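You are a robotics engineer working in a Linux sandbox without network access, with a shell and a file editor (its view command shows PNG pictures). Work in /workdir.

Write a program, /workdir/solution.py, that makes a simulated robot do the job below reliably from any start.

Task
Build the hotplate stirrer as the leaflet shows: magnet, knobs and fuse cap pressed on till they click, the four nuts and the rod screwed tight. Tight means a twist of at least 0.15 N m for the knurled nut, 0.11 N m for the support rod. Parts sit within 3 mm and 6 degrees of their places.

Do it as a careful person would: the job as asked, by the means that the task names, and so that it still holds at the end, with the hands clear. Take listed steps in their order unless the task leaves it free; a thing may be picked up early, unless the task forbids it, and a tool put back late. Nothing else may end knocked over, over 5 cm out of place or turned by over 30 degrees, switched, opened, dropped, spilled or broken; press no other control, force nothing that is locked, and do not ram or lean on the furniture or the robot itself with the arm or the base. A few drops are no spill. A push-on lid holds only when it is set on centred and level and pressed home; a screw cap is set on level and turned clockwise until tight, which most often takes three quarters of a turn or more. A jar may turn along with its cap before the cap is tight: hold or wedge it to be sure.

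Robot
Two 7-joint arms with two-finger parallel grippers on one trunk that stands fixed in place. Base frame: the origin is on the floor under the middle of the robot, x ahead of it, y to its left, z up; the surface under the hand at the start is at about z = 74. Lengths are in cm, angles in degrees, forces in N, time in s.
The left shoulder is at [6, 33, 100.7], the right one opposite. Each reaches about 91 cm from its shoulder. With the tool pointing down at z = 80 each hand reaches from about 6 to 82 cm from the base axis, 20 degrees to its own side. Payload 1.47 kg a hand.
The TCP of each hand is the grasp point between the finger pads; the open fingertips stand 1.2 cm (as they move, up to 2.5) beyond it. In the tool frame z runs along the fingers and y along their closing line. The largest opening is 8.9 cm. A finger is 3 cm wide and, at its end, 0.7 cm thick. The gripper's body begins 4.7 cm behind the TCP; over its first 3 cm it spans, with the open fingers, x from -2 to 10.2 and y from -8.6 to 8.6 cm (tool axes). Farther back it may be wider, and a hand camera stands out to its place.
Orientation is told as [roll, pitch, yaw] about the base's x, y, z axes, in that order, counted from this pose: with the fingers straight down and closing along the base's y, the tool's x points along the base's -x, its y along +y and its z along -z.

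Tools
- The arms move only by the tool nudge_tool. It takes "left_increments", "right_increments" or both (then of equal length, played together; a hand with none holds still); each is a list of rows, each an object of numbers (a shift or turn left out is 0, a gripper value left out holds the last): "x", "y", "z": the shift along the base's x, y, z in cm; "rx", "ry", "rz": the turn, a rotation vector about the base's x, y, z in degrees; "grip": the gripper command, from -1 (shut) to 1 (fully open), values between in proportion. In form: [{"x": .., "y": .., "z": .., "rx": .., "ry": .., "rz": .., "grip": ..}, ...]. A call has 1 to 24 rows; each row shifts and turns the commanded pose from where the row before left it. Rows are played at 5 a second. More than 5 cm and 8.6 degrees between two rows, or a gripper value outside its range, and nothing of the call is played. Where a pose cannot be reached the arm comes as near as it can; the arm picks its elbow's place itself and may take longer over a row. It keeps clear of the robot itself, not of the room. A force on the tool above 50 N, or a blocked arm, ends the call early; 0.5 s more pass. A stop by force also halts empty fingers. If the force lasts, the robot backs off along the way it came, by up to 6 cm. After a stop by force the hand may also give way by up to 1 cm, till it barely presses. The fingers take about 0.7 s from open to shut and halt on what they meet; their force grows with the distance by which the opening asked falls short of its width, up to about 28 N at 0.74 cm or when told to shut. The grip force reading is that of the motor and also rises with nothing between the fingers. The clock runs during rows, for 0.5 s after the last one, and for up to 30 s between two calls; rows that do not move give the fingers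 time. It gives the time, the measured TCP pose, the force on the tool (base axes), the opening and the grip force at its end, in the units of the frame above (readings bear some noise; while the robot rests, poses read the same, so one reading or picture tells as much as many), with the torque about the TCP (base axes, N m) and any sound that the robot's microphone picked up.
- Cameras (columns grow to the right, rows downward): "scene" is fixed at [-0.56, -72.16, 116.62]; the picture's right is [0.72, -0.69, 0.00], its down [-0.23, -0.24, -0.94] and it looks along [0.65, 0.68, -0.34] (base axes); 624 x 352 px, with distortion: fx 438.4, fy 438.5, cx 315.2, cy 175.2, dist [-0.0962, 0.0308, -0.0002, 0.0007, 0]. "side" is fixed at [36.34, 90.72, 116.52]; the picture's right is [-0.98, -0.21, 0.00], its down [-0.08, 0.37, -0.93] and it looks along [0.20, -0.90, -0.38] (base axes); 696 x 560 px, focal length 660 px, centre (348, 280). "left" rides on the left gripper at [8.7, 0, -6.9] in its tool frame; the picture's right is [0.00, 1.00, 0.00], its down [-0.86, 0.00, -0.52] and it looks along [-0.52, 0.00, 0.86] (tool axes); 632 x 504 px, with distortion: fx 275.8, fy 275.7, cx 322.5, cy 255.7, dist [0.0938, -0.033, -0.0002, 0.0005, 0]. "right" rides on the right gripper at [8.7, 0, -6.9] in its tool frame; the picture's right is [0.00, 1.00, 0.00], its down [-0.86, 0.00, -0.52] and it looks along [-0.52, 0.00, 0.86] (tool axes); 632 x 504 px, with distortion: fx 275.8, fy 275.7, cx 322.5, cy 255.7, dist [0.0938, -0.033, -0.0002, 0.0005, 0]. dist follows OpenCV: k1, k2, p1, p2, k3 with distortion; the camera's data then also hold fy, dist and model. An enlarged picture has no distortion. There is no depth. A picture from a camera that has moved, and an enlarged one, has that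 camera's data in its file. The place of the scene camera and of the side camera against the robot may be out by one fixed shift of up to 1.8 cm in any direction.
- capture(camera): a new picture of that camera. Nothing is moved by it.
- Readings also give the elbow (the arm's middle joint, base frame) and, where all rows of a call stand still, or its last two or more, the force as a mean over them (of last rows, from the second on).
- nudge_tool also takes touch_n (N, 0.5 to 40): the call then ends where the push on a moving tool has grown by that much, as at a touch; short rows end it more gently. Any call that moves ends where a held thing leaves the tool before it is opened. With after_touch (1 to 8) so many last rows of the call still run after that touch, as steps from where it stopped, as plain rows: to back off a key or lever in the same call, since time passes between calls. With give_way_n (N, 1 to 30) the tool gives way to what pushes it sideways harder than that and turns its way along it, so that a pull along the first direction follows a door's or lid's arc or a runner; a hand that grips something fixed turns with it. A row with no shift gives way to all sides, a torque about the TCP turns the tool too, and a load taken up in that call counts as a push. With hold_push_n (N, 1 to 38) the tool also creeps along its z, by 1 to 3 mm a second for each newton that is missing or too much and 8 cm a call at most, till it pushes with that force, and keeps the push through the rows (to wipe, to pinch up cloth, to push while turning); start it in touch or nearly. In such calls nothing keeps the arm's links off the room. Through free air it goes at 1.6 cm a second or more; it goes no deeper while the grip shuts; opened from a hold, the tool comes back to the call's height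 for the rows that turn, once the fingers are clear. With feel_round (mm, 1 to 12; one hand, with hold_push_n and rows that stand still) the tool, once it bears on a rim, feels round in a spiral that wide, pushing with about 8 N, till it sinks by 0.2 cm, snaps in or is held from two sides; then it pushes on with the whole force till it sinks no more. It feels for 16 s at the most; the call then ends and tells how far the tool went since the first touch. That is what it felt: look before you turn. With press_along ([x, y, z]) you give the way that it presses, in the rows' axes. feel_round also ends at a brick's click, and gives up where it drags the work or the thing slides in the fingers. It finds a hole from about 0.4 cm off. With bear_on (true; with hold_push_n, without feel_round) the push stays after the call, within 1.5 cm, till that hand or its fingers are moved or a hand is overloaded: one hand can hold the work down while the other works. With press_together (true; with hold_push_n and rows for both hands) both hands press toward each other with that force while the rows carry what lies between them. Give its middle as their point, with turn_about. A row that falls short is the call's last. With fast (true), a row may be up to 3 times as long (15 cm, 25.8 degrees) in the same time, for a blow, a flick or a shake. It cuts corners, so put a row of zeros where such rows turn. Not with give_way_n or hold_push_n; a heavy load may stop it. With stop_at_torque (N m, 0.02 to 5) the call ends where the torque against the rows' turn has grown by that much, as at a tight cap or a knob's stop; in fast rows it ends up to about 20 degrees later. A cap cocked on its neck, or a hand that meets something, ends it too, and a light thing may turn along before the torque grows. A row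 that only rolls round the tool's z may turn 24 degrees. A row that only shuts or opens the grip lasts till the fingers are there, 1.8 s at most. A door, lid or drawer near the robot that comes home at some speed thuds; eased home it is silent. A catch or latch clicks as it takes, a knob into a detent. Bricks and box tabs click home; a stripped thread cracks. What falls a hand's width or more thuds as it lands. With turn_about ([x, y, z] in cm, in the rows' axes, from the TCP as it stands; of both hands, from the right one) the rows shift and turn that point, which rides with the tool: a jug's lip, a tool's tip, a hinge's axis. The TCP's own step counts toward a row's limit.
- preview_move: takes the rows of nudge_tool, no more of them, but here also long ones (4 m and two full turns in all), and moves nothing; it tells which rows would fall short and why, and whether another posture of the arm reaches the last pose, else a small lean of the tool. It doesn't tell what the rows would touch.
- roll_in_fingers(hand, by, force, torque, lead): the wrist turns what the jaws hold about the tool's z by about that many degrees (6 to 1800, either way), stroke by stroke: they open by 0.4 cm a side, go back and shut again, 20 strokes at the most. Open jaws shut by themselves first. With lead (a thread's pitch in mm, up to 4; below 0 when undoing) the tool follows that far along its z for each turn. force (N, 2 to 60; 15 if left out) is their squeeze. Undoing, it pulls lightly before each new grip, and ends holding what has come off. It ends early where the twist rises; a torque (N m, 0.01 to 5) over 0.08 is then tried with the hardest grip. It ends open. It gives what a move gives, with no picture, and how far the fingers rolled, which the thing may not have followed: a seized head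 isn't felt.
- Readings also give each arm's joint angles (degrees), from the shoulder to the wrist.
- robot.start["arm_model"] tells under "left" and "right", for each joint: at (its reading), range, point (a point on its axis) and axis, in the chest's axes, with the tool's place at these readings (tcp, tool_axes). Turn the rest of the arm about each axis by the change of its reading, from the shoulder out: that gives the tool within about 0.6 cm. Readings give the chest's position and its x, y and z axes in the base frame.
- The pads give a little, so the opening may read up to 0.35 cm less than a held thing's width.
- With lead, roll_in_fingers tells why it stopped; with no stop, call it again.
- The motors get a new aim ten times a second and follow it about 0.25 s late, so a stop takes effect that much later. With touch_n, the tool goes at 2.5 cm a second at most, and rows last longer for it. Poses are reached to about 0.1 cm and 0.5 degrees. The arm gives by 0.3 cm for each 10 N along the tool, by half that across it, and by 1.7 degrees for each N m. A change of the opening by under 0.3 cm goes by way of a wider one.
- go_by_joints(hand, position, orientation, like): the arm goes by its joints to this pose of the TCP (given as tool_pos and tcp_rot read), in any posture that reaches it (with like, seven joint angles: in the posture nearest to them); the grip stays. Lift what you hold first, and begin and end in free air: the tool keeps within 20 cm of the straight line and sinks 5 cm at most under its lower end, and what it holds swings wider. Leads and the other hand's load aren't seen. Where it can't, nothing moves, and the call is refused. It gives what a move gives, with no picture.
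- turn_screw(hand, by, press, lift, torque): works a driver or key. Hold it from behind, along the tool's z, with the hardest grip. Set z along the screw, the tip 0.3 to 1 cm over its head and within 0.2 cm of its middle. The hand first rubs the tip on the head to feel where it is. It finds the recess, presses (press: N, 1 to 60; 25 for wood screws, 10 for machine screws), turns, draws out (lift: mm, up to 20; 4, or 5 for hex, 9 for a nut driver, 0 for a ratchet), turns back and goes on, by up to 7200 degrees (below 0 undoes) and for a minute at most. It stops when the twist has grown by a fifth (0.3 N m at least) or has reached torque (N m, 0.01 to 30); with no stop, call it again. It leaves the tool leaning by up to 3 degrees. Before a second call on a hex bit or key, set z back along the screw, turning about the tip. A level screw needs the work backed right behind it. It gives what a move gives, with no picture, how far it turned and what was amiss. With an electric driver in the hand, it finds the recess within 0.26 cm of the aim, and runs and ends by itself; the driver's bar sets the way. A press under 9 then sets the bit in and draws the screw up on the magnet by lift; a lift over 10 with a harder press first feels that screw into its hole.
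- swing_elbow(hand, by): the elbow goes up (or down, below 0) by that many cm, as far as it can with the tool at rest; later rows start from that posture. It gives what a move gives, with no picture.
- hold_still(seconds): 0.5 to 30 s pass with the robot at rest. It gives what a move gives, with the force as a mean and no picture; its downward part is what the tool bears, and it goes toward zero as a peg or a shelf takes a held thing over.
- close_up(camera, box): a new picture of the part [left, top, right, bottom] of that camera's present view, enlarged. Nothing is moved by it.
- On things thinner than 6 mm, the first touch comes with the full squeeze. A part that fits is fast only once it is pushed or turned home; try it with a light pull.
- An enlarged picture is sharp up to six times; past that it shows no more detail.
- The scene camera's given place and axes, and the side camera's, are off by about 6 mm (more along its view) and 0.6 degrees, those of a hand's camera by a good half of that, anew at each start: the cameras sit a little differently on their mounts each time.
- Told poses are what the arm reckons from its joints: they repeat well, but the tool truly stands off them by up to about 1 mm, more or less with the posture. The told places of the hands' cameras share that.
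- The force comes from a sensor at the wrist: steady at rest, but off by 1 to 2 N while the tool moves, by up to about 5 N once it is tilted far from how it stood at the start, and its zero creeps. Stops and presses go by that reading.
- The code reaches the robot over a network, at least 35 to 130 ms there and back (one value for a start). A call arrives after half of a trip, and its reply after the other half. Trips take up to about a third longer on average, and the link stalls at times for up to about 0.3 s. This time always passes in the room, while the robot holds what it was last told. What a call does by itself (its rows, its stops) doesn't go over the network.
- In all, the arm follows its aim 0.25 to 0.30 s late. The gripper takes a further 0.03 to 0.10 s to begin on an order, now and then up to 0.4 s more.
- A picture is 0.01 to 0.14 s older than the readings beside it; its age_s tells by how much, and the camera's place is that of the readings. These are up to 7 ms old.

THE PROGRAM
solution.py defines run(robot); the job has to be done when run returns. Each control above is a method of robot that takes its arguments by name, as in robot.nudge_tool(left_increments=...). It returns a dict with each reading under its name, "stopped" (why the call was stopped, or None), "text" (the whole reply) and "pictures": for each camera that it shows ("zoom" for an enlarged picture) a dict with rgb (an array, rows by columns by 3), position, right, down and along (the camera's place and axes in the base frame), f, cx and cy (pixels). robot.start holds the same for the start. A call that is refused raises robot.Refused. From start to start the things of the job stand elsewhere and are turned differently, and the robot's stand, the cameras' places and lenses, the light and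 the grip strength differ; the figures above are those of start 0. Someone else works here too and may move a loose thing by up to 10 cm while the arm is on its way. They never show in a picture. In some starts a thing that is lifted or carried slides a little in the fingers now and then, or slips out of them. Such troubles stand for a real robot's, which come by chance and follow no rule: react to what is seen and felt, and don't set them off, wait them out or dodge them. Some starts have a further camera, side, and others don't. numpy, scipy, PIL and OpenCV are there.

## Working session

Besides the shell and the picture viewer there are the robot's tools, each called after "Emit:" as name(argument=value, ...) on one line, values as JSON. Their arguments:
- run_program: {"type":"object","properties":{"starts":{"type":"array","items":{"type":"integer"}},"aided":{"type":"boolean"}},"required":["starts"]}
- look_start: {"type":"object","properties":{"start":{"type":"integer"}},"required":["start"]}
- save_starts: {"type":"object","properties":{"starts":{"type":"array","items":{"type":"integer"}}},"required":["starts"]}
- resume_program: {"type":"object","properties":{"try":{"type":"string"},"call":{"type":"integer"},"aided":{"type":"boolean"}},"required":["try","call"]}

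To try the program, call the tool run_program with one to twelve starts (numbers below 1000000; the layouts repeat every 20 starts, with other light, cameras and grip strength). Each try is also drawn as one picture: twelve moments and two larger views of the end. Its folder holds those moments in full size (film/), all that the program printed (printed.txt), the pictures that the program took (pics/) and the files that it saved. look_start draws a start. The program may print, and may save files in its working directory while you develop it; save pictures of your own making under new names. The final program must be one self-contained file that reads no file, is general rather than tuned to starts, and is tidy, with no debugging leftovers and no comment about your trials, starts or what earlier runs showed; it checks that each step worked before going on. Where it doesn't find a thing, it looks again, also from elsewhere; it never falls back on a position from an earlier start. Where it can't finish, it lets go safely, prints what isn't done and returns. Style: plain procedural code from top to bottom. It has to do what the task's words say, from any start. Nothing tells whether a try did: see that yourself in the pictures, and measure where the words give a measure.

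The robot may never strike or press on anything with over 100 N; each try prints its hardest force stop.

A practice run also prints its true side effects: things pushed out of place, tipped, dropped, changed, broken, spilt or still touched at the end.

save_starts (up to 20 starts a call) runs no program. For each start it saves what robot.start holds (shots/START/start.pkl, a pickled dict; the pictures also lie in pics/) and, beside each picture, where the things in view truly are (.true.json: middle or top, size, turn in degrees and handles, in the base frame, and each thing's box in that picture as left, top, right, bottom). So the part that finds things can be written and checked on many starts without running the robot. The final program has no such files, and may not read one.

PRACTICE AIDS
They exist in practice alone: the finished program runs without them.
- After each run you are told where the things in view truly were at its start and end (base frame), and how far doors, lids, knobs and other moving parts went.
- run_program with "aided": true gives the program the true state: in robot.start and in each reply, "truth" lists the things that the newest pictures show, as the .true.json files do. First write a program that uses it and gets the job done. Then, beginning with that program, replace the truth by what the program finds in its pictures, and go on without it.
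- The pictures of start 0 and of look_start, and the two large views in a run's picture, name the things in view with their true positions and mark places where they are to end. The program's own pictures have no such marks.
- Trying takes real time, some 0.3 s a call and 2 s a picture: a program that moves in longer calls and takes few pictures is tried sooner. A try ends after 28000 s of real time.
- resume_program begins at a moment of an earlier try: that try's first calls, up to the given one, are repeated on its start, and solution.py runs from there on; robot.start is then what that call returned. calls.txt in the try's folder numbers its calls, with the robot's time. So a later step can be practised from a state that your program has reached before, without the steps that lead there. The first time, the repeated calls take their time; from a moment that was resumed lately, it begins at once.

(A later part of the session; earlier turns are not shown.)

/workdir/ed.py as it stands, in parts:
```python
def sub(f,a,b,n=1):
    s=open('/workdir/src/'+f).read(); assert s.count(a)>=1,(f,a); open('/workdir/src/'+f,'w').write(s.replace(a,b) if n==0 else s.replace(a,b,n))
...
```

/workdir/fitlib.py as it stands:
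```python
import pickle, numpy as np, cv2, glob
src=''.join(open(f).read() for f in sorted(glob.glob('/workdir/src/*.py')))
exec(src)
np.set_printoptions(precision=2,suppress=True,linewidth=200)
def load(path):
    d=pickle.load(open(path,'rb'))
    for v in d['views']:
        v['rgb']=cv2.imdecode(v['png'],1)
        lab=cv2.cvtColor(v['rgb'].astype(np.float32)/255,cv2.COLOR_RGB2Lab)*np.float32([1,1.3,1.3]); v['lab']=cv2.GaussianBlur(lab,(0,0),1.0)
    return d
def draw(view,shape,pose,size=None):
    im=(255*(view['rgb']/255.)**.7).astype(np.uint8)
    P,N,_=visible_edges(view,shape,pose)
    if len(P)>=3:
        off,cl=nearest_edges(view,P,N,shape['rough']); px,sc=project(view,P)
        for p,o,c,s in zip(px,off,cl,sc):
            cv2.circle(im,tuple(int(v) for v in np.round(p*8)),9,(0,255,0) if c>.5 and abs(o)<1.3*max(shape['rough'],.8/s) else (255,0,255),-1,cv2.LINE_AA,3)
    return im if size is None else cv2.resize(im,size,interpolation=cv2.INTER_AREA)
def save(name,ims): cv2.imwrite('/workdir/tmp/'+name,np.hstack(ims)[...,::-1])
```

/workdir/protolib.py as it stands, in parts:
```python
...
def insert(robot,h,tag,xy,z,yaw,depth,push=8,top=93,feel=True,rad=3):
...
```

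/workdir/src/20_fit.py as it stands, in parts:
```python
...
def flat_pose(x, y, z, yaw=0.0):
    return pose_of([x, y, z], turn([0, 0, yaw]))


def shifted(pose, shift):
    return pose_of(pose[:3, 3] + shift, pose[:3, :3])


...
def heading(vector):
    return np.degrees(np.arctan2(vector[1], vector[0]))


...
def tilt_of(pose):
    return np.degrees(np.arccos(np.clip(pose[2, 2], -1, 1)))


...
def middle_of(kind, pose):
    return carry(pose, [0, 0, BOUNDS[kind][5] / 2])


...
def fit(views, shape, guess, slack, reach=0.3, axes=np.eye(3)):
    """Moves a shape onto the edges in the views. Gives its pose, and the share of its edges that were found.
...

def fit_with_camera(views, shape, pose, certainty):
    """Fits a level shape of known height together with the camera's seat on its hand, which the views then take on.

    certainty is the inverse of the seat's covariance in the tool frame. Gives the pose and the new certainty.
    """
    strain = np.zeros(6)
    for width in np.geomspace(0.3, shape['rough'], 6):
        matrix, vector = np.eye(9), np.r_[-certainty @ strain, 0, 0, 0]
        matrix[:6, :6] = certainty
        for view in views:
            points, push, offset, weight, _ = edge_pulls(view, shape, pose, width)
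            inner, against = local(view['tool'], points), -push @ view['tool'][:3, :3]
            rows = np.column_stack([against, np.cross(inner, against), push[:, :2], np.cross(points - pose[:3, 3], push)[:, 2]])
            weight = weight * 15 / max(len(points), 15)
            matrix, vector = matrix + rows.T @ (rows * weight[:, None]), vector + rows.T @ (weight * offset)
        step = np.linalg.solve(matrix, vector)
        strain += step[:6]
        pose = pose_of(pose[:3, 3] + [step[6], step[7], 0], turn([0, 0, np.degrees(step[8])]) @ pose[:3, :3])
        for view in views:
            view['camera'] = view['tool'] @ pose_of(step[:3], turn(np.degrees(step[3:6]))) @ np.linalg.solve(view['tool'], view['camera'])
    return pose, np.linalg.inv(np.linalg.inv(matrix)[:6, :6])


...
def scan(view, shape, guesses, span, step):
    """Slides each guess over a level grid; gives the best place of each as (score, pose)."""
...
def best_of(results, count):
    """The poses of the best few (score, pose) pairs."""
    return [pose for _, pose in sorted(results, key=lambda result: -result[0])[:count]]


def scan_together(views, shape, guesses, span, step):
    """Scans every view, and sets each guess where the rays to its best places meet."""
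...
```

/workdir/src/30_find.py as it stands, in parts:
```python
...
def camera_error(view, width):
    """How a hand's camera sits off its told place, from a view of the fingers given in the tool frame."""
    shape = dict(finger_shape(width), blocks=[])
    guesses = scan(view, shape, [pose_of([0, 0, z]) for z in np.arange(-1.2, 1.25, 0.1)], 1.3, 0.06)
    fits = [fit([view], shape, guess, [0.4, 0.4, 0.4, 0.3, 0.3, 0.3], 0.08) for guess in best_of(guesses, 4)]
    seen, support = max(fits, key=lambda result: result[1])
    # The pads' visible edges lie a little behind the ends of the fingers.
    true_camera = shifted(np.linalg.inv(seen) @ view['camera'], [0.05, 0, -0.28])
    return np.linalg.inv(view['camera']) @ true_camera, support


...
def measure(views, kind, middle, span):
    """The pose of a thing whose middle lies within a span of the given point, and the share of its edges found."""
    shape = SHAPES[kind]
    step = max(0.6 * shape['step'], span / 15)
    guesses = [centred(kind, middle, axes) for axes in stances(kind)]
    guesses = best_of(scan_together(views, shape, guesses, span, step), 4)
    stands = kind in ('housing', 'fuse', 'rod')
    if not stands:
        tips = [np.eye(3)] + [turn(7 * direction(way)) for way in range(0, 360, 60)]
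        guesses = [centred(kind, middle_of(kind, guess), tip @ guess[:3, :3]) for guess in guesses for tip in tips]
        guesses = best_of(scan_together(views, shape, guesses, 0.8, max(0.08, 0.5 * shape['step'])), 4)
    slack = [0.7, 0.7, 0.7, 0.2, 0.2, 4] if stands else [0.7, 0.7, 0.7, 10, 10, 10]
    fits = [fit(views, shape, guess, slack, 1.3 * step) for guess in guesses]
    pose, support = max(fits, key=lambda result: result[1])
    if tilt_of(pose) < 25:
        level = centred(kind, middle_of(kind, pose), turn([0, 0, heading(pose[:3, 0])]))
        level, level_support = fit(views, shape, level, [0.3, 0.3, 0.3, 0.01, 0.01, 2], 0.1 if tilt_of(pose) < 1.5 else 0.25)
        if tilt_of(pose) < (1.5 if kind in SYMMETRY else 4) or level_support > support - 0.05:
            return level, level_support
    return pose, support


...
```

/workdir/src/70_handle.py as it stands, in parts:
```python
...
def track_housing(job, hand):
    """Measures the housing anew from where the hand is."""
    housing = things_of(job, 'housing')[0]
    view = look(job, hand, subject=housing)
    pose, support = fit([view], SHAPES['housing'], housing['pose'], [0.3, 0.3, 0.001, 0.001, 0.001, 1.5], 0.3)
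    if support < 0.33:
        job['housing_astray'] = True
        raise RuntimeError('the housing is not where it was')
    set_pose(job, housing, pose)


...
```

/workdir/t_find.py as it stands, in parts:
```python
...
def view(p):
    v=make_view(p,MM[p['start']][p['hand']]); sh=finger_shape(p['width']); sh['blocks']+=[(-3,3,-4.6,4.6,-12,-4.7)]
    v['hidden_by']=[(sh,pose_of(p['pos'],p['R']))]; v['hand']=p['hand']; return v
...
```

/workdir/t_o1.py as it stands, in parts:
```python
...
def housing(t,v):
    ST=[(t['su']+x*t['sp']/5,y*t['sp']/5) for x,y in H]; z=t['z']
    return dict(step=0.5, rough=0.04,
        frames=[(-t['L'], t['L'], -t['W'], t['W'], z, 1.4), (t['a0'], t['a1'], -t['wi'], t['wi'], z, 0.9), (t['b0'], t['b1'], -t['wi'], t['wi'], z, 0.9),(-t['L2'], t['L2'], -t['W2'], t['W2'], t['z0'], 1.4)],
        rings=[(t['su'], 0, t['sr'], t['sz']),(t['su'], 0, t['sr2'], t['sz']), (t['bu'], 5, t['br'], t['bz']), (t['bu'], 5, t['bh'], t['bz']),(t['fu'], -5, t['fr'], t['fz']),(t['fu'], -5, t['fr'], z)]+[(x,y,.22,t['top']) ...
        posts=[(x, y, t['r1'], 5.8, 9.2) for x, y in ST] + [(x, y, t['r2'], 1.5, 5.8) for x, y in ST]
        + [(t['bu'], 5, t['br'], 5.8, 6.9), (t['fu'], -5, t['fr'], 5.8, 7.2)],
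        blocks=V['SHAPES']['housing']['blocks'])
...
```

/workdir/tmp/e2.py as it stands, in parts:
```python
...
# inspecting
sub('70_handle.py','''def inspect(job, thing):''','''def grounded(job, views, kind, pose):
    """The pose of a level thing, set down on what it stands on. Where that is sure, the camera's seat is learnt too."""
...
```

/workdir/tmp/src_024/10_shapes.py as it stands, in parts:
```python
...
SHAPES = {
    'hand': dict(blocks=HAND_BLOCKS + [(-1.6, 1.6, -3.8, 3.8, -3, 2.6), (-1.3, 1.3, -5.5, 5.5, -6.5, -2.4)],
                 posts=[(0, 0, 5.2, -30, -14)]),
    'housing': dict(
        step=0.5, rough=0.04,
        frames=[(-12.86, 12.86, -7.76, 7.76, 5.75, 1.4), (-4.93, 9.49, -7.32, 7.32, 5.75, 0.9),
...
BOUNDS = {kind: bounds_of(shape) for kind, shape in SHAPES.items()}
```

```bash
cd /workdir; python3 - <<'E'
import re,glob,numpy as np
for d in sorted(glob.glob('runs/025_start*')):
    out=[]; hand='?'
    for l in open(d+'/trace.txt'):
        m=re.search(r' plan (left|right)',l)
        if m: hand=m.group(1)[0]
        m=re.search(r'track_housing #\d+ housing \[([^\]]*)\] yaw (\S+) .*support (\S+) .*TRUE \[([^\]]*)\] (\S+)',l)
        if m:
            e=np.array(m.group(1).split(),float)-np.array(m.group(4).split(','),float)
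            out.append('%s%+.2f,%+.2f(%s)'%(hand,e[0],e[1],m.group(3)[1:]))
    print(d[-3:],' '.join(out))
E
grep -h "feel_round" runs/025_start*/trace.txt | grep -o "went since.*" | cut -c1-120 | head -30; cat src/85_screw.py
```

```text
140 l+0.15,-0.04(.87) l+0.15,-0.09(.77) r+0.08,-0.01(.81) r+0.10,+0.03(.89) r+0.06,+0.04(.85) l+0.11,-0.10(.89)
142 l+0.02,-0.05(.82) r+0.11,+0.09(.82) r+0.11,+0.07(.83) r+0.10,+0.12(.88) r+0.12,+0.08(.84) l+0.05,-0.07(.68)
145 l+0.04,+0.00(.92) r-0.06,+0.01(.82) r-0.04,-0.02(.72) r-0.06,+0.07(.63) r-0.06,+0.00(.89) l+0.07,-0.06(.75)
146 l+0.07,-0.08(.84) l+0.05,-0.01(.78) r+0.00,+0.16(.61) r+0.02,+0.20(.85) l+0.06,-0.01(.88) l+0.06,-0.05(.93)
147 l+0.05,-0.03(.85) r+0.17,-0.03(.36) r+0.18,+0.03(.34) r+0.04,+0.11(.42) r+0.01,+0.19(.86) l+0.00,-0.03(.72)
148 l+0.00,-0.04(.72) r+0.13,-0.01(.75) r+0.09,-0.07(.88) r+0.07,-0.05(.90) l-0.07,+0.07(.95) l-0.08,+0.08(.92)
151 l+0.05,-0.01(.94) r+0.00,-0.01(.81) r-0.01,+0.01(.78) r+0.02,+0.03(.87) r+0.00,+0.00(.83) l+0.03,+0.04(.92)
152 l-0.08,-0.16(.74) r+0.01,+0.11(.77)
154 l-0.04,-0.18(.80) r+0.07,-0.03(.75) r+0.04,-0.03(.66) r+0.05,-0.05(.79) l-0.02,-0.22(.86) l-0.09,-0.26(.82)
156 l+0.07,+0.04(.84) r-0.07,-0.03(.82) r-0.09,-0.03(.69) r-0.06,-0.04(.81) r-0.03,+0.05(.50) l+0.12,+0.02(.80)
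157 l+0.05,-0.11(.70) r-0.01,+0.07(.77) r+0.06,+0.11(.71) r-0.02,+0.06(.88) r+0.02,+0.04(.80) l-0.03,-0.11(.74)
159 l+0.13,-0.01(.74) l+0.07,+0.06(.63) r+0.10,+0.04(.77) r+0.08,+0.06(.93) r+0.09,+0.01(.81) r+0.05,+0.04(.82) l+0.08,-0.01(.79)
went since the first touch: [0.07, 0.16, -0.03]']
went since the first touch: [-0.02, 0.02, -3.19]']
went since the first touch: [-0.12, -0.12, -0.01]']
went since the first touch: [-0.27, 0.27, -0.07]']
went since the first touch: [-0.3, 0.4, -3.38]']
went since the first touch: [-0.06, 0.42, -3.39]']
went since the first touch: [-0.26, 0.28, -0.1]']
went since the first touch: [-0.16, 0.07, -0.05]']
went since the first touch: [-0.06, -0.3, -0.01]']
went since the first touch: [-0.05, 0.05, -0.02]']
went since the first touch: [-0.13, -0.16, -0.01]']
went since the first touch: [-0.07, -0.17, -1.84]']
went since the first touch: [-0.1, -0.09, -1.88]']


# ---------------------------------------------------------------- screwing

# For what is screwed: the z in the housing at which its thread begins, the pitch, and the twist that counts as tight.
THREADS = {'nut': (8.95, 0.1, 0.15), 'rod': (6.6, 0.125, 0.11)}
LAST_TURN = 30


def free_windings(job, hand, point, width, things):
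    """The two ends of the widest sweep that a hand pointing down at a point has room for, in clockwise order."""
    runs, points = [[]], hand_points(width)
    for wound in range(15, 340, 9):
        if arm_room(job, hand, pointing_down(job, hand, point, wound), points, things).min() > 0:
            runs[-1].append(wound)
        else:
            runs.append([])
    sweep = max(runs, key=len)
    if len(sweep) < 7:
        raise RuntimeError('there is no room to turn the hand')
    return (sweep[-1], sweep[0])[::SIDE[hand]]


def roll_by(job, hand, angle, sink=0.0, **options):
    """Turns a hand that points down clockwise by an angle, while it sinks. Tells whether it was stopped."""
    count = max(1, int(np.ceil(abs(angle) / 24)))
    return play(job, hand, [dict(rz=-angle / count, z=-sink / count)] * count, **options)


def shut_on(job, hand, kind):
    play(job, hand, [grip_row(0)])
    if abs(width_of(job, hand) - GRIPS[kind][0][4]) > 0.3:
        raise RuntimeError(f'the fingers missed the {kind}')


def loosen(job, hand, kind):
    play(job, hand, [grip_row(GRIPS[kind][0][4] + LOOSE)])


def screw_down(job, seat):
    """Turns the held thing down its thread, stroke by stroke, till it is stiff. The fingers end loose round it."""
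    hand, held = job['hand'], job['held']
    kind, foot, tool = held['thing']['kind'], held['thing']['pose'][:3, 3], tool_of(job, hand)
    pitch, depth, top = THREADS[kind][1], max(0, foot[2] - seat[2, 3]), np.r_[foot[:2], tool[2, 3]]
    start, end = free_windings(job, hand, top - [0, 0, depth - 0.1], held['width'] + LOOSE, all_but(job, held['thing']))
    if kind == 'rod':
        # The rod must not be let go before its thread has caught.
        angles = np.arange(0, max(9, SIDE[hand] * (wound_now(job, hand) - end)), 8)
        stroke = [pose_of(foot, turn([0, 0, -angle])) @ shifted(tool, -foot - [0, 0, pitch * angle / 360]) for angle in angles]
        play(job, hand, rows_along(stroke), stop_at_torque=0.06)
    job['held'], turned, stiff = None, 0, 0
    while True:
        loosen(job, hand, kind)
        if SIDE[hand] * (wound_now(job, hand) - end) < LAST_TURN + 20:
            roll_by(job, hand, SIDE[hand] * (wound_now(job, hand) - start))
        wound = wound_now(job, hand)
        goal = pointing_down(job, hand, top - [0, 0, min(depth, pitch * turned / 360)], wound)
        if off_by(tool_of(job, hand), goal) > 0.25:
            move_to(job, hand, goal)
        if stiff == (2 if pitch * turned / 360 > 0.75 * depth - 0.1 else 4) or turned > 3200:
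            return
        shut_on(job, hand, kind)
        sweep = SIDE[hand] * (wound - end)
        stiff = stiff + 1 if roll_by(job, hand, sweep, pitch * sweep / 360, stop_at_torque=0.06) else 0
        turned += max(20, SIDE[hand] * (wound - wound_now(job, hand)))


def tighten_nut(job):
    """Twists the nut with the hardest grip till the wrist feels more than the twist that counts as tight."""
    hand = job['hand']
    tool, beyond = tool_of(job, hand), 0.055
    for _ in range(10):
        shut_on(job, hand, 'nut')
        stopped = play(job, hand, [dict(rz=-2.0)] * 20, stop_at_torque=THREADS['nut'][2] + beyond)
        play(job, hand, [dict(rz=-1.5)] * 5)
        loaded = twist_felt(job)
        loosen(job, hand, 'nut')
        # A nut that is down on the plate goes on bearing a twist; a jolt can stop the hand at one that is not.
        twist = abs(loaded - twist_felt(job))
        if twist > (0.08 if stopped else THREADS['nut'][2] + 0.025):
            return
        beyond *= 0.7 if twist > 0.08 else 1
        move_to(job, hand, tool)
    raise RuntimeError('the nut does not get tight')


def helping_pose(job, hand, rod):
    """The pose with which a hand best leans in to take the rod by its middle."""
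    points, best = hand_points(3.0), (np.inf, None)
    things = all_but(job, rod) + [dict(kind='hand', pose=tool_of(job, OTHER[hand]))]
    for way, lean, height in product(range(0, 360, 10), (50, 60, 70), (8.5, 10, 11.5)):
        place = carry(rod['pose'], [0, 0, height])
        tools = [pose_of(place, turn([0, 0, way - angle]) @ turn([0, -lean, 0]) @ DOWN) for angle in (0, LAST_TURN)]
        tools += [tools[0] @ pose_of([0, 0, -back]) for back in (5, 12)]
        spare, wound = np.array([(spare_reach(job, hand, tool), winding(job, hand, tool)) for tool in tools]).T
        aside = abs(wrapped(way - LAST_TURN / 2 + 30 * SIDE[hand] - heading(place - job['shoulder'][hand])))
        failures = sum(other == hand and off_by(tools[0], pose) < 5 for other, pose in job['failed'])
        cost = aside / 30 + abs(lean - 60) / 40 + 0.3 * max(0, 6 - spare.min()) + 2 * failures
        if cost < best[0] and spare.min() > 1.5 and np.abs(wound - 180).max() < 160 and np.ptp(wound) < 90:
            room = min(arm_room(job, hand, tool, points, things).min() for tool in tools)
            best = min(best, (cost + 2 * (2 - room) if room > 0.3 else np.inf, tools[0]), key=first)
    if best[1] is None:
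        raise RuntimeError('there is no room for a second hand at the rod')
    return best[1]


def twist_felt(job):
    """The twist about the vertical that both wrists feel together."""
    return sum(job['read'][hand + '_torque'][2] for hand in SIDE)


def tighten_rod(job, rod):
    """One hand slips on the smooth rod before it is tight, so the other takes it lower down and both twist it."""
    upper, lower = job['hand'], OTHER[job['hand']]
    roll_by(job, upper, SIDE[upper] * (wound_now(job, upper) - 180) - LAST_TURN / 2)
    move_to(job, upper, pointing_down(job, upper, carry(rod['pose'], [0, 0, 20.6]), wound_now(job, upper)))
    tool = helping_pose(job, lower, rod)
    job['trying'] = (lower, tool)
    try:
        travel(job, lower, tool @ pose_of([0, 0, -12]), 3.0)
        move_to(job, lower, tool @ pose_of([0, 0, -5]))
        if move_to(job, lower, tool, 0.5, touch_n=5) or off_by(tool_of(job, lower), tool) > 1:
            raise RuntimeError('the second hand did not get to the rod')
        twists = []
        while len(twists) < 6:
            for hand in SIDE:
                shut_on(job, hand, 'rod')
            play_both(job, {hand: [dict(rz=-LAST_TURN / 20)] * 20 for hand in SIDE})
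            loaded = twist_felt(job)
            play_both(job, {hand: [grip_row(2.5)] for hand in SIDE})
            twists.append(loaded - twist_felt(job))
            play_both(job, {hand: [dict(rz=LAST_TURN / 4)] * 4 for hand in SIDE})
            if len(twists) > 1 and max(twists) > THREADS['rod'][2] + 0.015:
                return
        raise RuntimeError('the rod does not get tight')
    finally:
        loosen(job, lower, 'rod')
        move_to(job, lower, within_reach(job, lower, tool_of(job, lower) @ pose_of([0, 0, -12])))
        park(job, lower)
```

```bash
cd /workdir; grep -E "inspect #|track_h|check_hold" runs/025_start147/trace.txt | cut -c1-170 | head -24; python3 -c "
import cv2,numpy as np,glob
f=sorted(glob.glob('runs/025_start147/fits/*track_h*.jpg'))[:6]
ims=[cv2.imread(k) for k in f]
cv2.imwrite('tmp/v.png',np.vstack([np.hstack(ims[:3]),np.hstack(ims[3:])]))"
```

```text
[24 60 153] inspect #1 housing [67.03 -7.25 78.6 ] yaw 0.9 tilt 0.0 support 0.79 moved [ 0.13  0.14 -0.1 ] TRUE [67.1, -7.4, 78.7] 1 T0
[28 68 175] inspect #2 nut [ 63.74 -18.09  74.56] yaw 0.0 tilt 0.0 support 0.99 moved [ 0.12  0.06 -0.34] 
[45 104 265] inspect #3 cap [ 50.34 -12.29  74.96] yaw 119.4 tilt 0.0 support 0.96 moved [ 0.11  0.12 -0.34] TRUE [50.3, -12.5, 75.0] 45 T0
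[64 133 331] inspect #4 spacer [ 56.11 -18.42  75.03] yaw 0.0 tilt 0.0 support 0.84 moved [ 0.04  0.25 -0.77] TRUE [56.1, -18.6, 75.0] -130 T0
[96 184 441] inspect #5 housing [ 54.93 -10.86  78.6 ] yaw 1.3 tilt 0.0 support 0.82 moved [-0.   -0.01 -0.14] TRUE [54.9, -11.0, 78.7] 1 T0
[101 195 466] inspect #6 shield [53.82 28.59 76.67] yaw 1.6 tilt 0.0 support 0.70 moved [ 0.02  0.08 -0.1 ] TRUE [53.9, 28.7, 76.7] 2 T0
[108 210 509] check_hold #7 shield [ 57.11 -10.75  85.11] yaw 0.8 tilt 0.8 support 0.65 moved [-0.    0.    0.01] TRUE [57.2, -10.7, 84.7] -89 T3
[108 210 509] check_hold #8 shield [ 57.51 -10.8   84.22] yaw 0.4 tilt 0.4 support 0.63 moved [0.01 0.04 0.12] TRUE [57.2, -10.7, 84.7] -89 T3
[108 210 509] check_hold #9 shield [ 57.04 -10.77  85.12] yaw 0.3 tilt 1.1 support 0.75 moved [-0.07 -0.02  0.02] TRUE [57.2, -10.7, 84.7] -89 T3
[108 210 509] check_hold #10 shield [ 57.   -10.69  84.91] yaw 1.1 tilt 6.1 support 0.59 moved [ 0.13 -0.04 -0.19] TRUE [57.2, -10.7, 84.7] -89 T3
[109 210 512] track_housing #11 housing [ 54.95 -11.03  78.65] yaw 0.9 tilt 0.0 support 0.85 moved [ 0.02 -0.18  0.  ] TRUE [54.9, -11.0, 78.7] 1 T0
[125 254 633] inspect #13 spacer [ 55.89 -31.91  75.64] yaw 0.0 tilt 0.0 support 0.99 moved [-0.14  0.01  0.05] TRUE [55.9, -32.1, 75.6] -160 T0
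[131 266 661] check_hold #14 spacer [61.91 -5.88 85.55] yaw -80.2 tilt 0.3 support 0.97 moved [-0.02 -0.04 -0.01] TRUE [62.0, -6.0, 85.6] -131 T0
[132 266 663] track_housing #15 housing [ 54.97 -10.93  78.65] yaw 0.1 tilt 0.0 support 0.36 moved [ 0.03  0.1  -0.  ] TRUE [54.8, -10.9, 78.7] 2 T0
[147 289 723] inspect #17 spacer [61.81 -5.49 81.01] yaw 0.0 tilt 0.0 support 0.88 moved [-0.26  0.42  0.06] TRUE [61.9, -5.6, 81.0] -131 T0
[151 297 739] inspect #18 spacer [ 51.67 -21.48  75.63] yaw -0.0 tilt 0.0 support 0.91 moved [-0.16  0.33 -0.17] TRUE [51.7, -21.6, 75.6] 109 T0
[157 309 768] check_hold #19 spacer [ 62.04 -15.84  85.43] yaw -80.6 tilt 0.3 support 1.00 moved [-0.03  0.07 -0.01] TRUE [62.1, -16.0, 85.4] 119 T1
[158 309 771] track_housing #20 housing [ 54.98 -10.87  78.65] yaw 0.0 tilt 0.0 support 0.34 moved [ 0.01  0.05 -0.  ] TRUE [54.8, -10.9, 78.7] 2 T0
[171 330 836] inspect #22 spacer [ 78.31 -32.09  75.6 ] yaw 0.0 tilt 0.0 support 0.99 moved [-0.68  0.28 -0.2 ] TRUE [78.3, -32.3, 75.6] 162 T0
[184 349 871] inspect #23 spacer [ 80.79 -34.28  74.19] yaw 173.7 tilt 89.3 support 0.19 moved [ 2.48 -2.19 -1.41] TRUE [83.4, -32.2, 74.7] -176 T90
[188 355 884] inspect #24 spacer [ 83.44 -32.06  74.73] yaw -49.2 tilt 95.0 support 0.74 moved [ 0.39 -0.14 -1.07] TRUE [83.4, -32.2, 74.7] -176 T90
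[194 364 903] inspect #25 spacer [ 83.43 -32.06  74.77] yaw -46.6 tilt 95.5 support 0.79 moved [-0.   -0.    0.04] TRUE [83.4, -32.2, 74.7] -176 T90
[200 373 919] inspect #26 spacer [ 83.48 -32.1   74.66] yaw -58.7 tilt 93.4 support 0.82 moved [ 0.04 -0.04 -0.11] TRUE [83.4, -32.2, 74.7] -176 T90
[221 410 989] inspect #27 spacer [ 56.94 -32.49  75.56] yaw -0.0 tilt 0.0 support 0.98 moved [-0.07 -0.02 -0.32] TRUE [56.9, -32.6, 75.6] -127 T180
```

View /workdir/tmp/v.png

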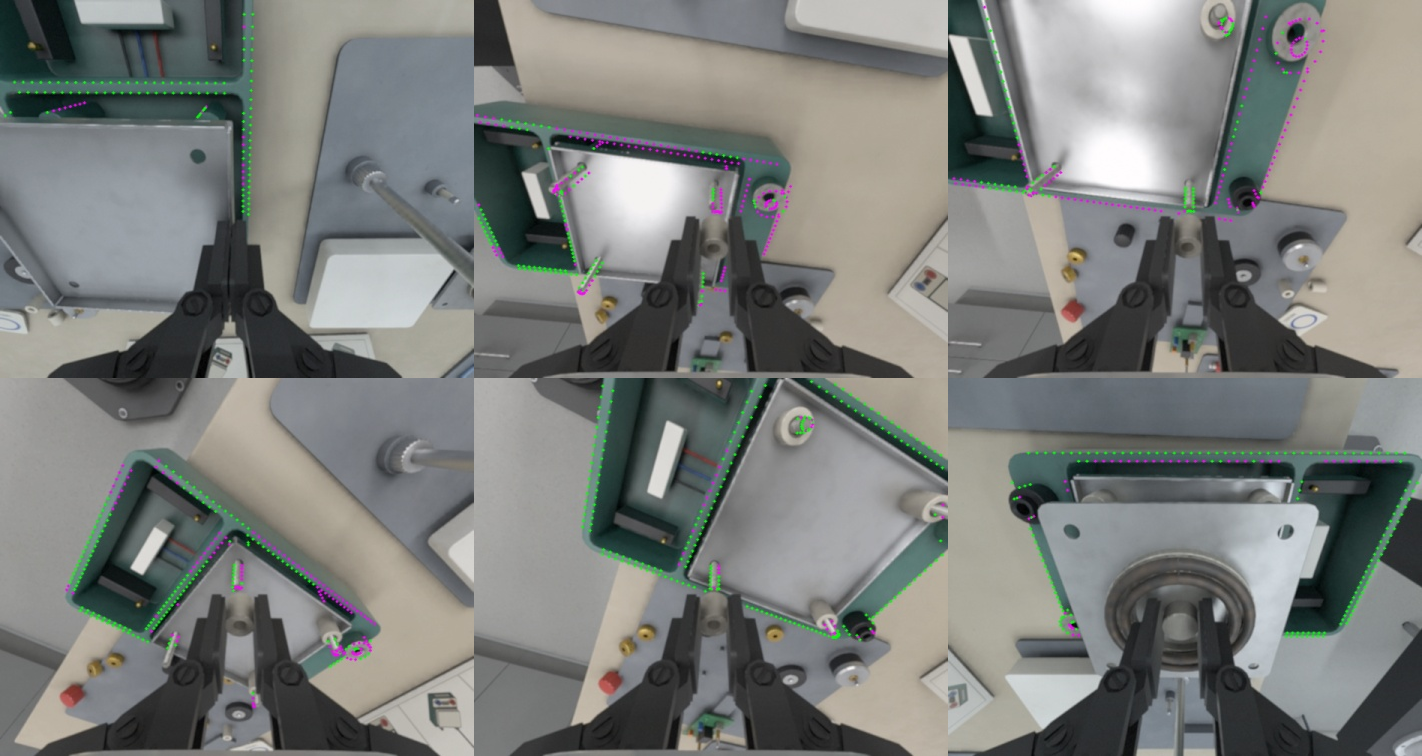

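```bash
cd /workdir; grep -h "TROUBLE" runs/0{17,18,19,2?}_start*/trace.txt | sed -E 's/^\[[^]]*\] //; s/\[[^]]*\]//g' | sort | uniq -c | sort -rn | head -30; grep -l "left the fingers" runs/*/trace.txt; for f in $(grep -l "left the fingers" runs/*/trace.txt); do echo == $f; grep -B4 "left the fingers" $f | sed -E 's/ q\[[^]]*\]//g; s/ T\[[^]]*\]//g; s/, /,/g'| cut -c1-260 | head -12; done
```

```text
     20 TROUBLE in build_in RuntimeError('the rod does not get tight')
     14 TROUBLE in build_in RuntimeError('the left arm did not get to ')
     13 TROUBLE in build_in RuntimeError('the hands have no room at the top plate')
     12 TROUBLE in set_housing RuntimeError('the right arm did not get to ')
     12 TROUBLE in set_housing RuntimeError('the left arm did not get to ')
     12 TROUBLE in recover Refused('it found no way there; nothing moved')
     12 TROUBLE in build_in RuntimeError('the fingers met something at the heater')
     11 TROUBLE in build_in RuntimeError('the top is not in its seat')
      9 TROUBLE in build_in RuntimeError('the left hand has no room at the top plate')
      6 TROUBLE in build_in RuntimeError('the top plate has left the hands')
      6 TROUBLE in build_in RuntimeError('the fingers met something at the top plate')
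      6 TROUBLE in build_in Refused('it found no way there; nothing moved')
      3 TROUBLE in build_in RuntimeError('the rod is caught')
      3 TROUBLE in build_in RuntimeError('the fingers missed the spacer')
      3 TROUBLE in build_in LookupError('no top was found')
      2 TROUBLE in set_housing RuntimeError('the fingers missed the nut')
      2 TROUBLE in build_in RuntimeError('the spacer cannot be taken where it is')
      2 TROUBLE in build_in RuntimeError('the right arm did not get to ')
      1 TROUBLE in build_in RuntimeError('the spacer is not in its seat')
      1 TROUBLE in build_in RuntimeError('the spacer does not go into its seat')
      1 TROUBLE in build_in RuntimeError('the rod does not go into its seat')
      1 TROUBLE in build_in RuntimeError('the housing is not where it was')
      1 TROUBLE in build_in RuntimeError('the fingers missed the panel')
      1 TROUBLE in build_in RuntimeError('the cap has left the fingers')
      1 TROUBLE in build_in Refused('row 1 steps farther than a row can; nothing moved')
      1 TROUBLE in build_in LookupError('no rod was found')
      1 TROUBLE in build_in LookupError('no motor was found')
      1 TROUBLE in build_in KeyError('robot time cap')
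runs/024_start125/trace.txt
== runs/024_start125/trace.txt
[218 408 862] lift
[219 410 868]    . nudge 5 {'touch_n': 9} r [38.17,24.47,79.26] [7.0,-24.5,-12.0] F[-0.1,-1.1,0.3] w2.07/27  
[219 410 868] put_in ('cap',11.31,-5,7.5,9.0,16)
[220 412 874]    . nudge 19  r [38.07,24.61,94.86] [7.0,-24.5,-11.9] F[-0.6,-1.0,0.0] w0.00/21 stopped in row 8 (right hand): the held thing left the tool; the commanded pose is now the 
[220 412 874] TROUBLE in build_in RuntimeError('the cap has left the fingers')grep: runs/019_start*/trace.txt: No such file or directory
```

```bash
cd /workdir; python3 - <<'E'
import re,glob,numpy as np
for d in sorted(glob.glob('runs/02[0-9]_start*')):
    try: L=open(d+'/trace.txt').readlines()
    except: continue
    prev=None
    for l in L:
        m=re.search(r'check_hold #\d+ (.*?) \[.*support (\S+) moved \[([^\]]*)\](.*)',l)
        if m:
            mv=np.array(m.group(3).split(),float)
            if np.linalg.norm(mv)>0.28 and m.group(1)!='shield': print(d[5:],l[:175].rstrip())
E
```

```text
024_start120 [447 746 1812] check_hold #68 spacer [44.95 -4.44 85.15] yaw -87.5 tilt 0.7 support 0.95 moved [-0.01  0.21  0.25] TRUE [45.1, -4.3, 85.2] -174 T0
024_start120 [447 746 1812] check_hold #70 spacer [44.94 -4.4  85.19] yaw -87.5 tilt 1.0 support 0.95 moved [ 0.01 -0.29 -0.31] TRUE [45.1, -4.3, 85.2] -174 T0
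024_start128 [893 1652 4219] check_hold #94 rod [66.84  9.34 92.6 ] yaw -75.0 tilt 1.1 support 0.81 moved [-0.05  0.22  0.22]
024_start128 [893 1652 4219] check_hold #95 rod [66.85  9.32 92.32] yaw -75.0 tilt 1.6 support 0.81 moved [-0.04  0.21  0.23]
024_start133 [105 213 479] check_hold #15 motor [53.7  -4.19 82.21] yaw -134.6 tilt 0.9 support 0.90 moved [0.   0.05 0.39] TRUE [53.7, -4.3, 82.2] -75 T0
025_start159 [162 288 716] check_hold #23 spacer [48.93 -3.68 85.37] yaw -127.9 tilt 5.3 support 0.83 moved [-0.12 -0.21 -0.15] TRUE [48.9, -3.6, 85.5] 89 T1
```

```bash
cd /workdir; cp -r src tmp/src_025; cat ed.py; cat > tmp/e1.py <<'E'
import sys; sys.path.insert(0,'/workdir')
from ed import *
# --- fits from several guesses
sub('20_fit', '''def fit_with_camera(''', '''def best_fit(views, shape, guesses, slack, reach):
    return max((fit(views, shape, guess, slack, reach) for guess in guesses), key=lambda result: result[1])


def fit_with_camera(''')
sub('30_find', '''    fits = [fit([view], shape, guess, [0.4, 0.4, 0.4, 0.3, 0.3, 0.3], 0.08) for guess in best_of(guesses, 4)]
    seen, support = max(fits, key=lambda result: result[1])
''', '''    seen, support = best_fit([view], shape, best_of(guesses, 4), [0.4, 0.4, 0.4, 0.3, 0.3, 0.3], 0.08)
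''')
sub('30_find', '''    fits = [fit(views, shape, guess, slack, 1.3 * step) for guess in guesses]
    pose, support = max(fits, key=lambda result: result[1])
''', '''    pose, support = best_fit(views, shape, guesses, slack, 1.3 * step)
    if support < 0.85 and BOUNDS[kind][1] > 2:
        # The height is what the pictures tell least well, so other heights along the line of sight are tried too.
        sight = pose[:3, 3] - np.mean([view['camera'][:3, 3] for view in views], 0)
        guesses = [shifted(start, rise * sight / sight[2]) for start in (pose, guesses[0]) for rise in (-1.2, -0.8, -0.4, 0, 0.4, 0.8, 1.2)]
        guesses = best_of(scan_together(views, shape, guesses, 0.6, 0.15), 3) + guesses[:7]
        pose, support = best_fit(views, shape, guesses, slack, 0.4)
''')
sub('70_handle', '''    pose, support = fit([view], SHAPES['housing'], housing['pose'], [0.3, 0.3, 0.001, 0.001, 0.001, 1.5], 0.3)
    if support < 0.33:
''', '''    turned = [housing['pose'] @ flat_pose(0, 0, 0, yaw) for yaw in np.arange(-4, 4.1, 0.5)]
    guesses = [housing['pose']] + best_of(scan(view, SHAPES['housing'], turned, 1.2, 0.12), 3)
    pose, support = best_fit([view], SHAPES['housing'], guesses, [0.3, 0.3, 0.001, 0.001, 0.001, 1.5], 0.25)
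    if support < 0.4:
''')
E
python3 tmp/e1.py; cat > tmp/t_meas.py <<'E'
import sys,glob,time; sys.path.insert(0,'/workdir')
from fitlib import *
from multiprocessing import Pool
def one(f):
    d=pickle.load(open(f,'rb'))
    if d['tag']=='inspect' and BOUNDS[d['kind']][1]>2 and d['support']<0.85:
        d=load(f); t=time.process_time()
        pose,s=measure(d['views'],d['kind'],d['guess'],2.0)
        e=lambda p: (middle_of(d['kind'],p)-d['truth']['centre']) if d['truth'] else ''
        if abs(s-d['support'])>0.04 or np.linalg.norm(pose[:3,3]-d['pose'][:3,3])>0.12: return '%s %s old %.2f %s T%.1f new %.2f %s T%.1f cpu %.1f'%(f[5:],d['kind'],d['support'],e(d['pose']),tilt_of(d['pose']),s,e(pose),tilt_of(pose),time.process_time()-t)
        return ''
    if d['tag']=='track_housing':
        d=load(f); t=time.process_time(); view=d['views'][0]; g=d['extra'][0]
        turned = [g @ flat_pose(0, 0, 0, yaw) for yaw in np.arange(-4, 4.1, 0.5)]
        guesses = [g] + best_of(scan(view, SHAPES['housing'], turned, 1.2, 0.12), 3)
        pose, s = best_fit([view], SHAPES['housing'], guesses, [0.3, 0.3, 0.001, 0.001, 0.001, 1.5], 0.25)
        e=lambda p: (middle_of(d['kind'],p)-d['truth']['centre'])[:2] if d['truth'] else ''
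        if s<0.55 or abs(s-d['support'])>0.06 or np.linalg.norm(pose[:3,3]-d['pose'][:3,3])>0.08: return '%s TRACK old %.2f %s new %.2f %s dyaw %.1f cpu %.1f'%(f[5:],d['support'],e(d['pose']),s,e(pose),heading(pose[:3,0])-heading(d['pose'][:3,0]),time.process_time()-t)
        return ''
fs=sorted(sum([glob.glob('runs/%s_start*/fits/*.pkl'%r) for r in sys.argv[1:]],[]))
with Pool(4) as p: r=p.map(one,fs)
print('\n'.join(x for x in r if x)); print(sum(x=='' for x in r),'unchanged')
E
nproc; time python3 tmp/t_meas.py 025
```

```text
def sub(f,a,b,n=1):
    s=open('/workdir/src/'+f).read(); assert s.count(a)>=1,(f,a); open('/workdir/src/'+f,'w').write(s.replace(a,b) if n==0 else s.replace(a,b,n))
def cut(f,start,end,new):
    s=open('/workdir/src/'+f).read(); i=s.index(start); j=s.index(end,i) if end else len(s); open('/workdir/src/'+f,'w').write(s[:i]+new+s[j:])
2Traceback (most recent call last):
  File "/workdir/tmp/e1.py", line 4, in <module>
    sub('20_fit', '''def fit_with_camera(''', '''def best_fit(views, shape, guesses, slack, reach):
    ~~~^^^^^^^^^^^^^^^^^^^^^^^^^^^^^^^^^^^^^^^^^^^^^^^^^^^^^^^^^^^^^^^^^^^^^^^^^^^^^^^^^^^^^^^^^^^^
        return max((fit(views, shape, guess, slack, reach) for guess in guesses), key=lambda result: result[1])
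        ^^^^^^^^^^^^^^^^^^^^^^^^^^^^^^^^^^^^^^^^^^^^^^^^^^^^^^^^^^^^^^^^^^^^^^^^^^^^^^^^^^^^^^^^^^^^^^^^^^^^^^^
    
    
    
    
    def fit_with_camera(''')
    ^^^^^^^^^^^^^^^^^^^^^^^^
  File "/workdir/ed.py", line 2, in sub
    s=open('/workdir/src/'+f).read(); assert s.count(a)>=1,(f,a); open('/workdir/src/'+f,'w').write(s.replace(a,b) if n==0 else s.replace(a,b,n))
      ~~~~^^^^^^^^^^^^^^^^^^^
FileNotFoundError: [Errno 2] No such file or directory: '/workdir/src/20_fit'
multiprocessing.pool.RemoteTraceback: 
"""
Traceback (most recent call last):
  File "/workdir/tmp/t_meas.py", line 16, in one
    pose, s = best_fit([view], SHAPES['housing'], guesses, [0.3, 0.3, 0.001, 0.001, 0.001, 1.5], 0.25)
              ^^^^^^^^
NameError: name 'best_fit' is not defined. Did you mean: 'best_of'?
"""

The above exception was the direct cause of the following exception:

Traceback (most recent call last):
  File "/workdir/tmp/t_meas.py", line 21, in <module>
    with Pool(4) as p: r=p.map(one,fs)
                         ~~~~~^^^^^^^^
NameError: name 'best_fit' is not defined

real	0m10.999s
user	0m19.093s
sys	0m0.453s
```

```bash
cd /workdir; sed -i "s#'/workdir/src/'+f#'/workdir/src/'+f.replace('.py','')+'.py'#g" ed.py; python3 tmp/e1.py; sed -i 's/Pool(4)/Pool(2)/' tmp/t_meas.py; time python3 tmp/t_meas.py 025
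```

```text
025_start140/fits/037.pkl top old 0.66 [ 0.05 -0.11 -0.31] T6.5 new 0.97 [-0.02 -0.08  0.07] T4.5 cpu 1.3
025_start145/fits/005.pkl shield old 0.67 [-0.05 -0.12 -0.17] T0.0 new 0.79 [-0.07 -0.11 -0.12] T0.0 cpu 1.2
025_start146/fits/015.pkl TRACK old 0.61 [-0.    0.16] new 0.68 [-0.    0.18] dyaw 0.1 cpu 0.5
025_start147/fits/015.pkl TRACK old 0.36 [ 0.17 -0.03] new 0.68 [0.01 0.17] dyaw 1.9 cpu 0.5
025_start147/fits/020.pkl TRACK old 0.34 [0.18 0.03] new 0.63 [-0.03  0.22] dyaw 1.8 cpu 0.5
025_start147/fits/029.pkl TRACK old 0.42 [0.04 0.11] new 0.82 [0.02 0.19] dyaw 0.7 cpu 0.5
025_start151/fits/001.pkl housing old 0.45 [-0.05 -0.1  -0.41] T0.0 new 0.54 [-0.09 -0.09 -0.09] T0.0 cpu 2.8
025_start151/fits/002.pkl housing old 0.56 [-0.1   0.11 -0.24] T0.0 new 0.65 [-0.12  0.2  -0.08] T0.0 cpu 2.7
025_start151/fits/015.pkl TRACK old 0.81 [-0.   -0.01] new 0.75 [ 0.   -0.02] dyaw -0.0 cpu 0.5
025_start154/fits/002.pkl housing old 0.45 [ 0.04 -0.07  0.43] T0.0 new 0.84 [ 0.04 -0.05 -0.03] T0.0 cpu 2.7
025_start154/fits/033.pkl top old 0.53 [ 0.08 -0.25 -1.16] T6.7 new 0.67 [-0.25 -0.14 -0.17] T4.2 cpu 1.7
025_start154/fits/035.pkl top old 0.50 [ 0.86 -0.12 -4.49] T4.4 new 0.66 [ 1.04 -0.69 -3.18] T3.4 cpu 1.5
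025_start154/fits/036.pkl top old 0.41 [-0.13 -1.42 -2.2 ] T7.5 new 0.45 [-0.02 -0.52 -0.39] T0.0 cpu 1.7
025_start154/fits/037.pkl top old 0.31 [ 9.28 21.89 -3.3 ] T6.7 new 0.36 [ 8.92 21.37 -0.69] T0.0 cpu 1.8
025_start154/fits/038.pkl top old 0.52 [12.77 19.28 -9.29] T0.0 new 0.59 [13.14 19.3  -9.99] T0.0 cpu 1.7
025_start154/fits/039.pkl top old 0.58 [13.06 19.23 -9.67] T0.0 new 0.68 [ 12.98  19.29 -10.  ] T2.8 cpu 1.6
025_start156/fits/025.pkl TRACK old 0.50 [-0.03  0.05] new 0.84 [-0.06 -0.01] dyaw 0.3 cpu 0.6
025_start156/fits/038.pkl top old 0.74 [-0.02 -0.06  0.34] T0.0 new 0.99 [ 0.03 -0.   -0.05] T4.9 cpu 1.0
114 unchanged
real	1m26.058s
user	2m33.728s
sys	0m2.192s
```

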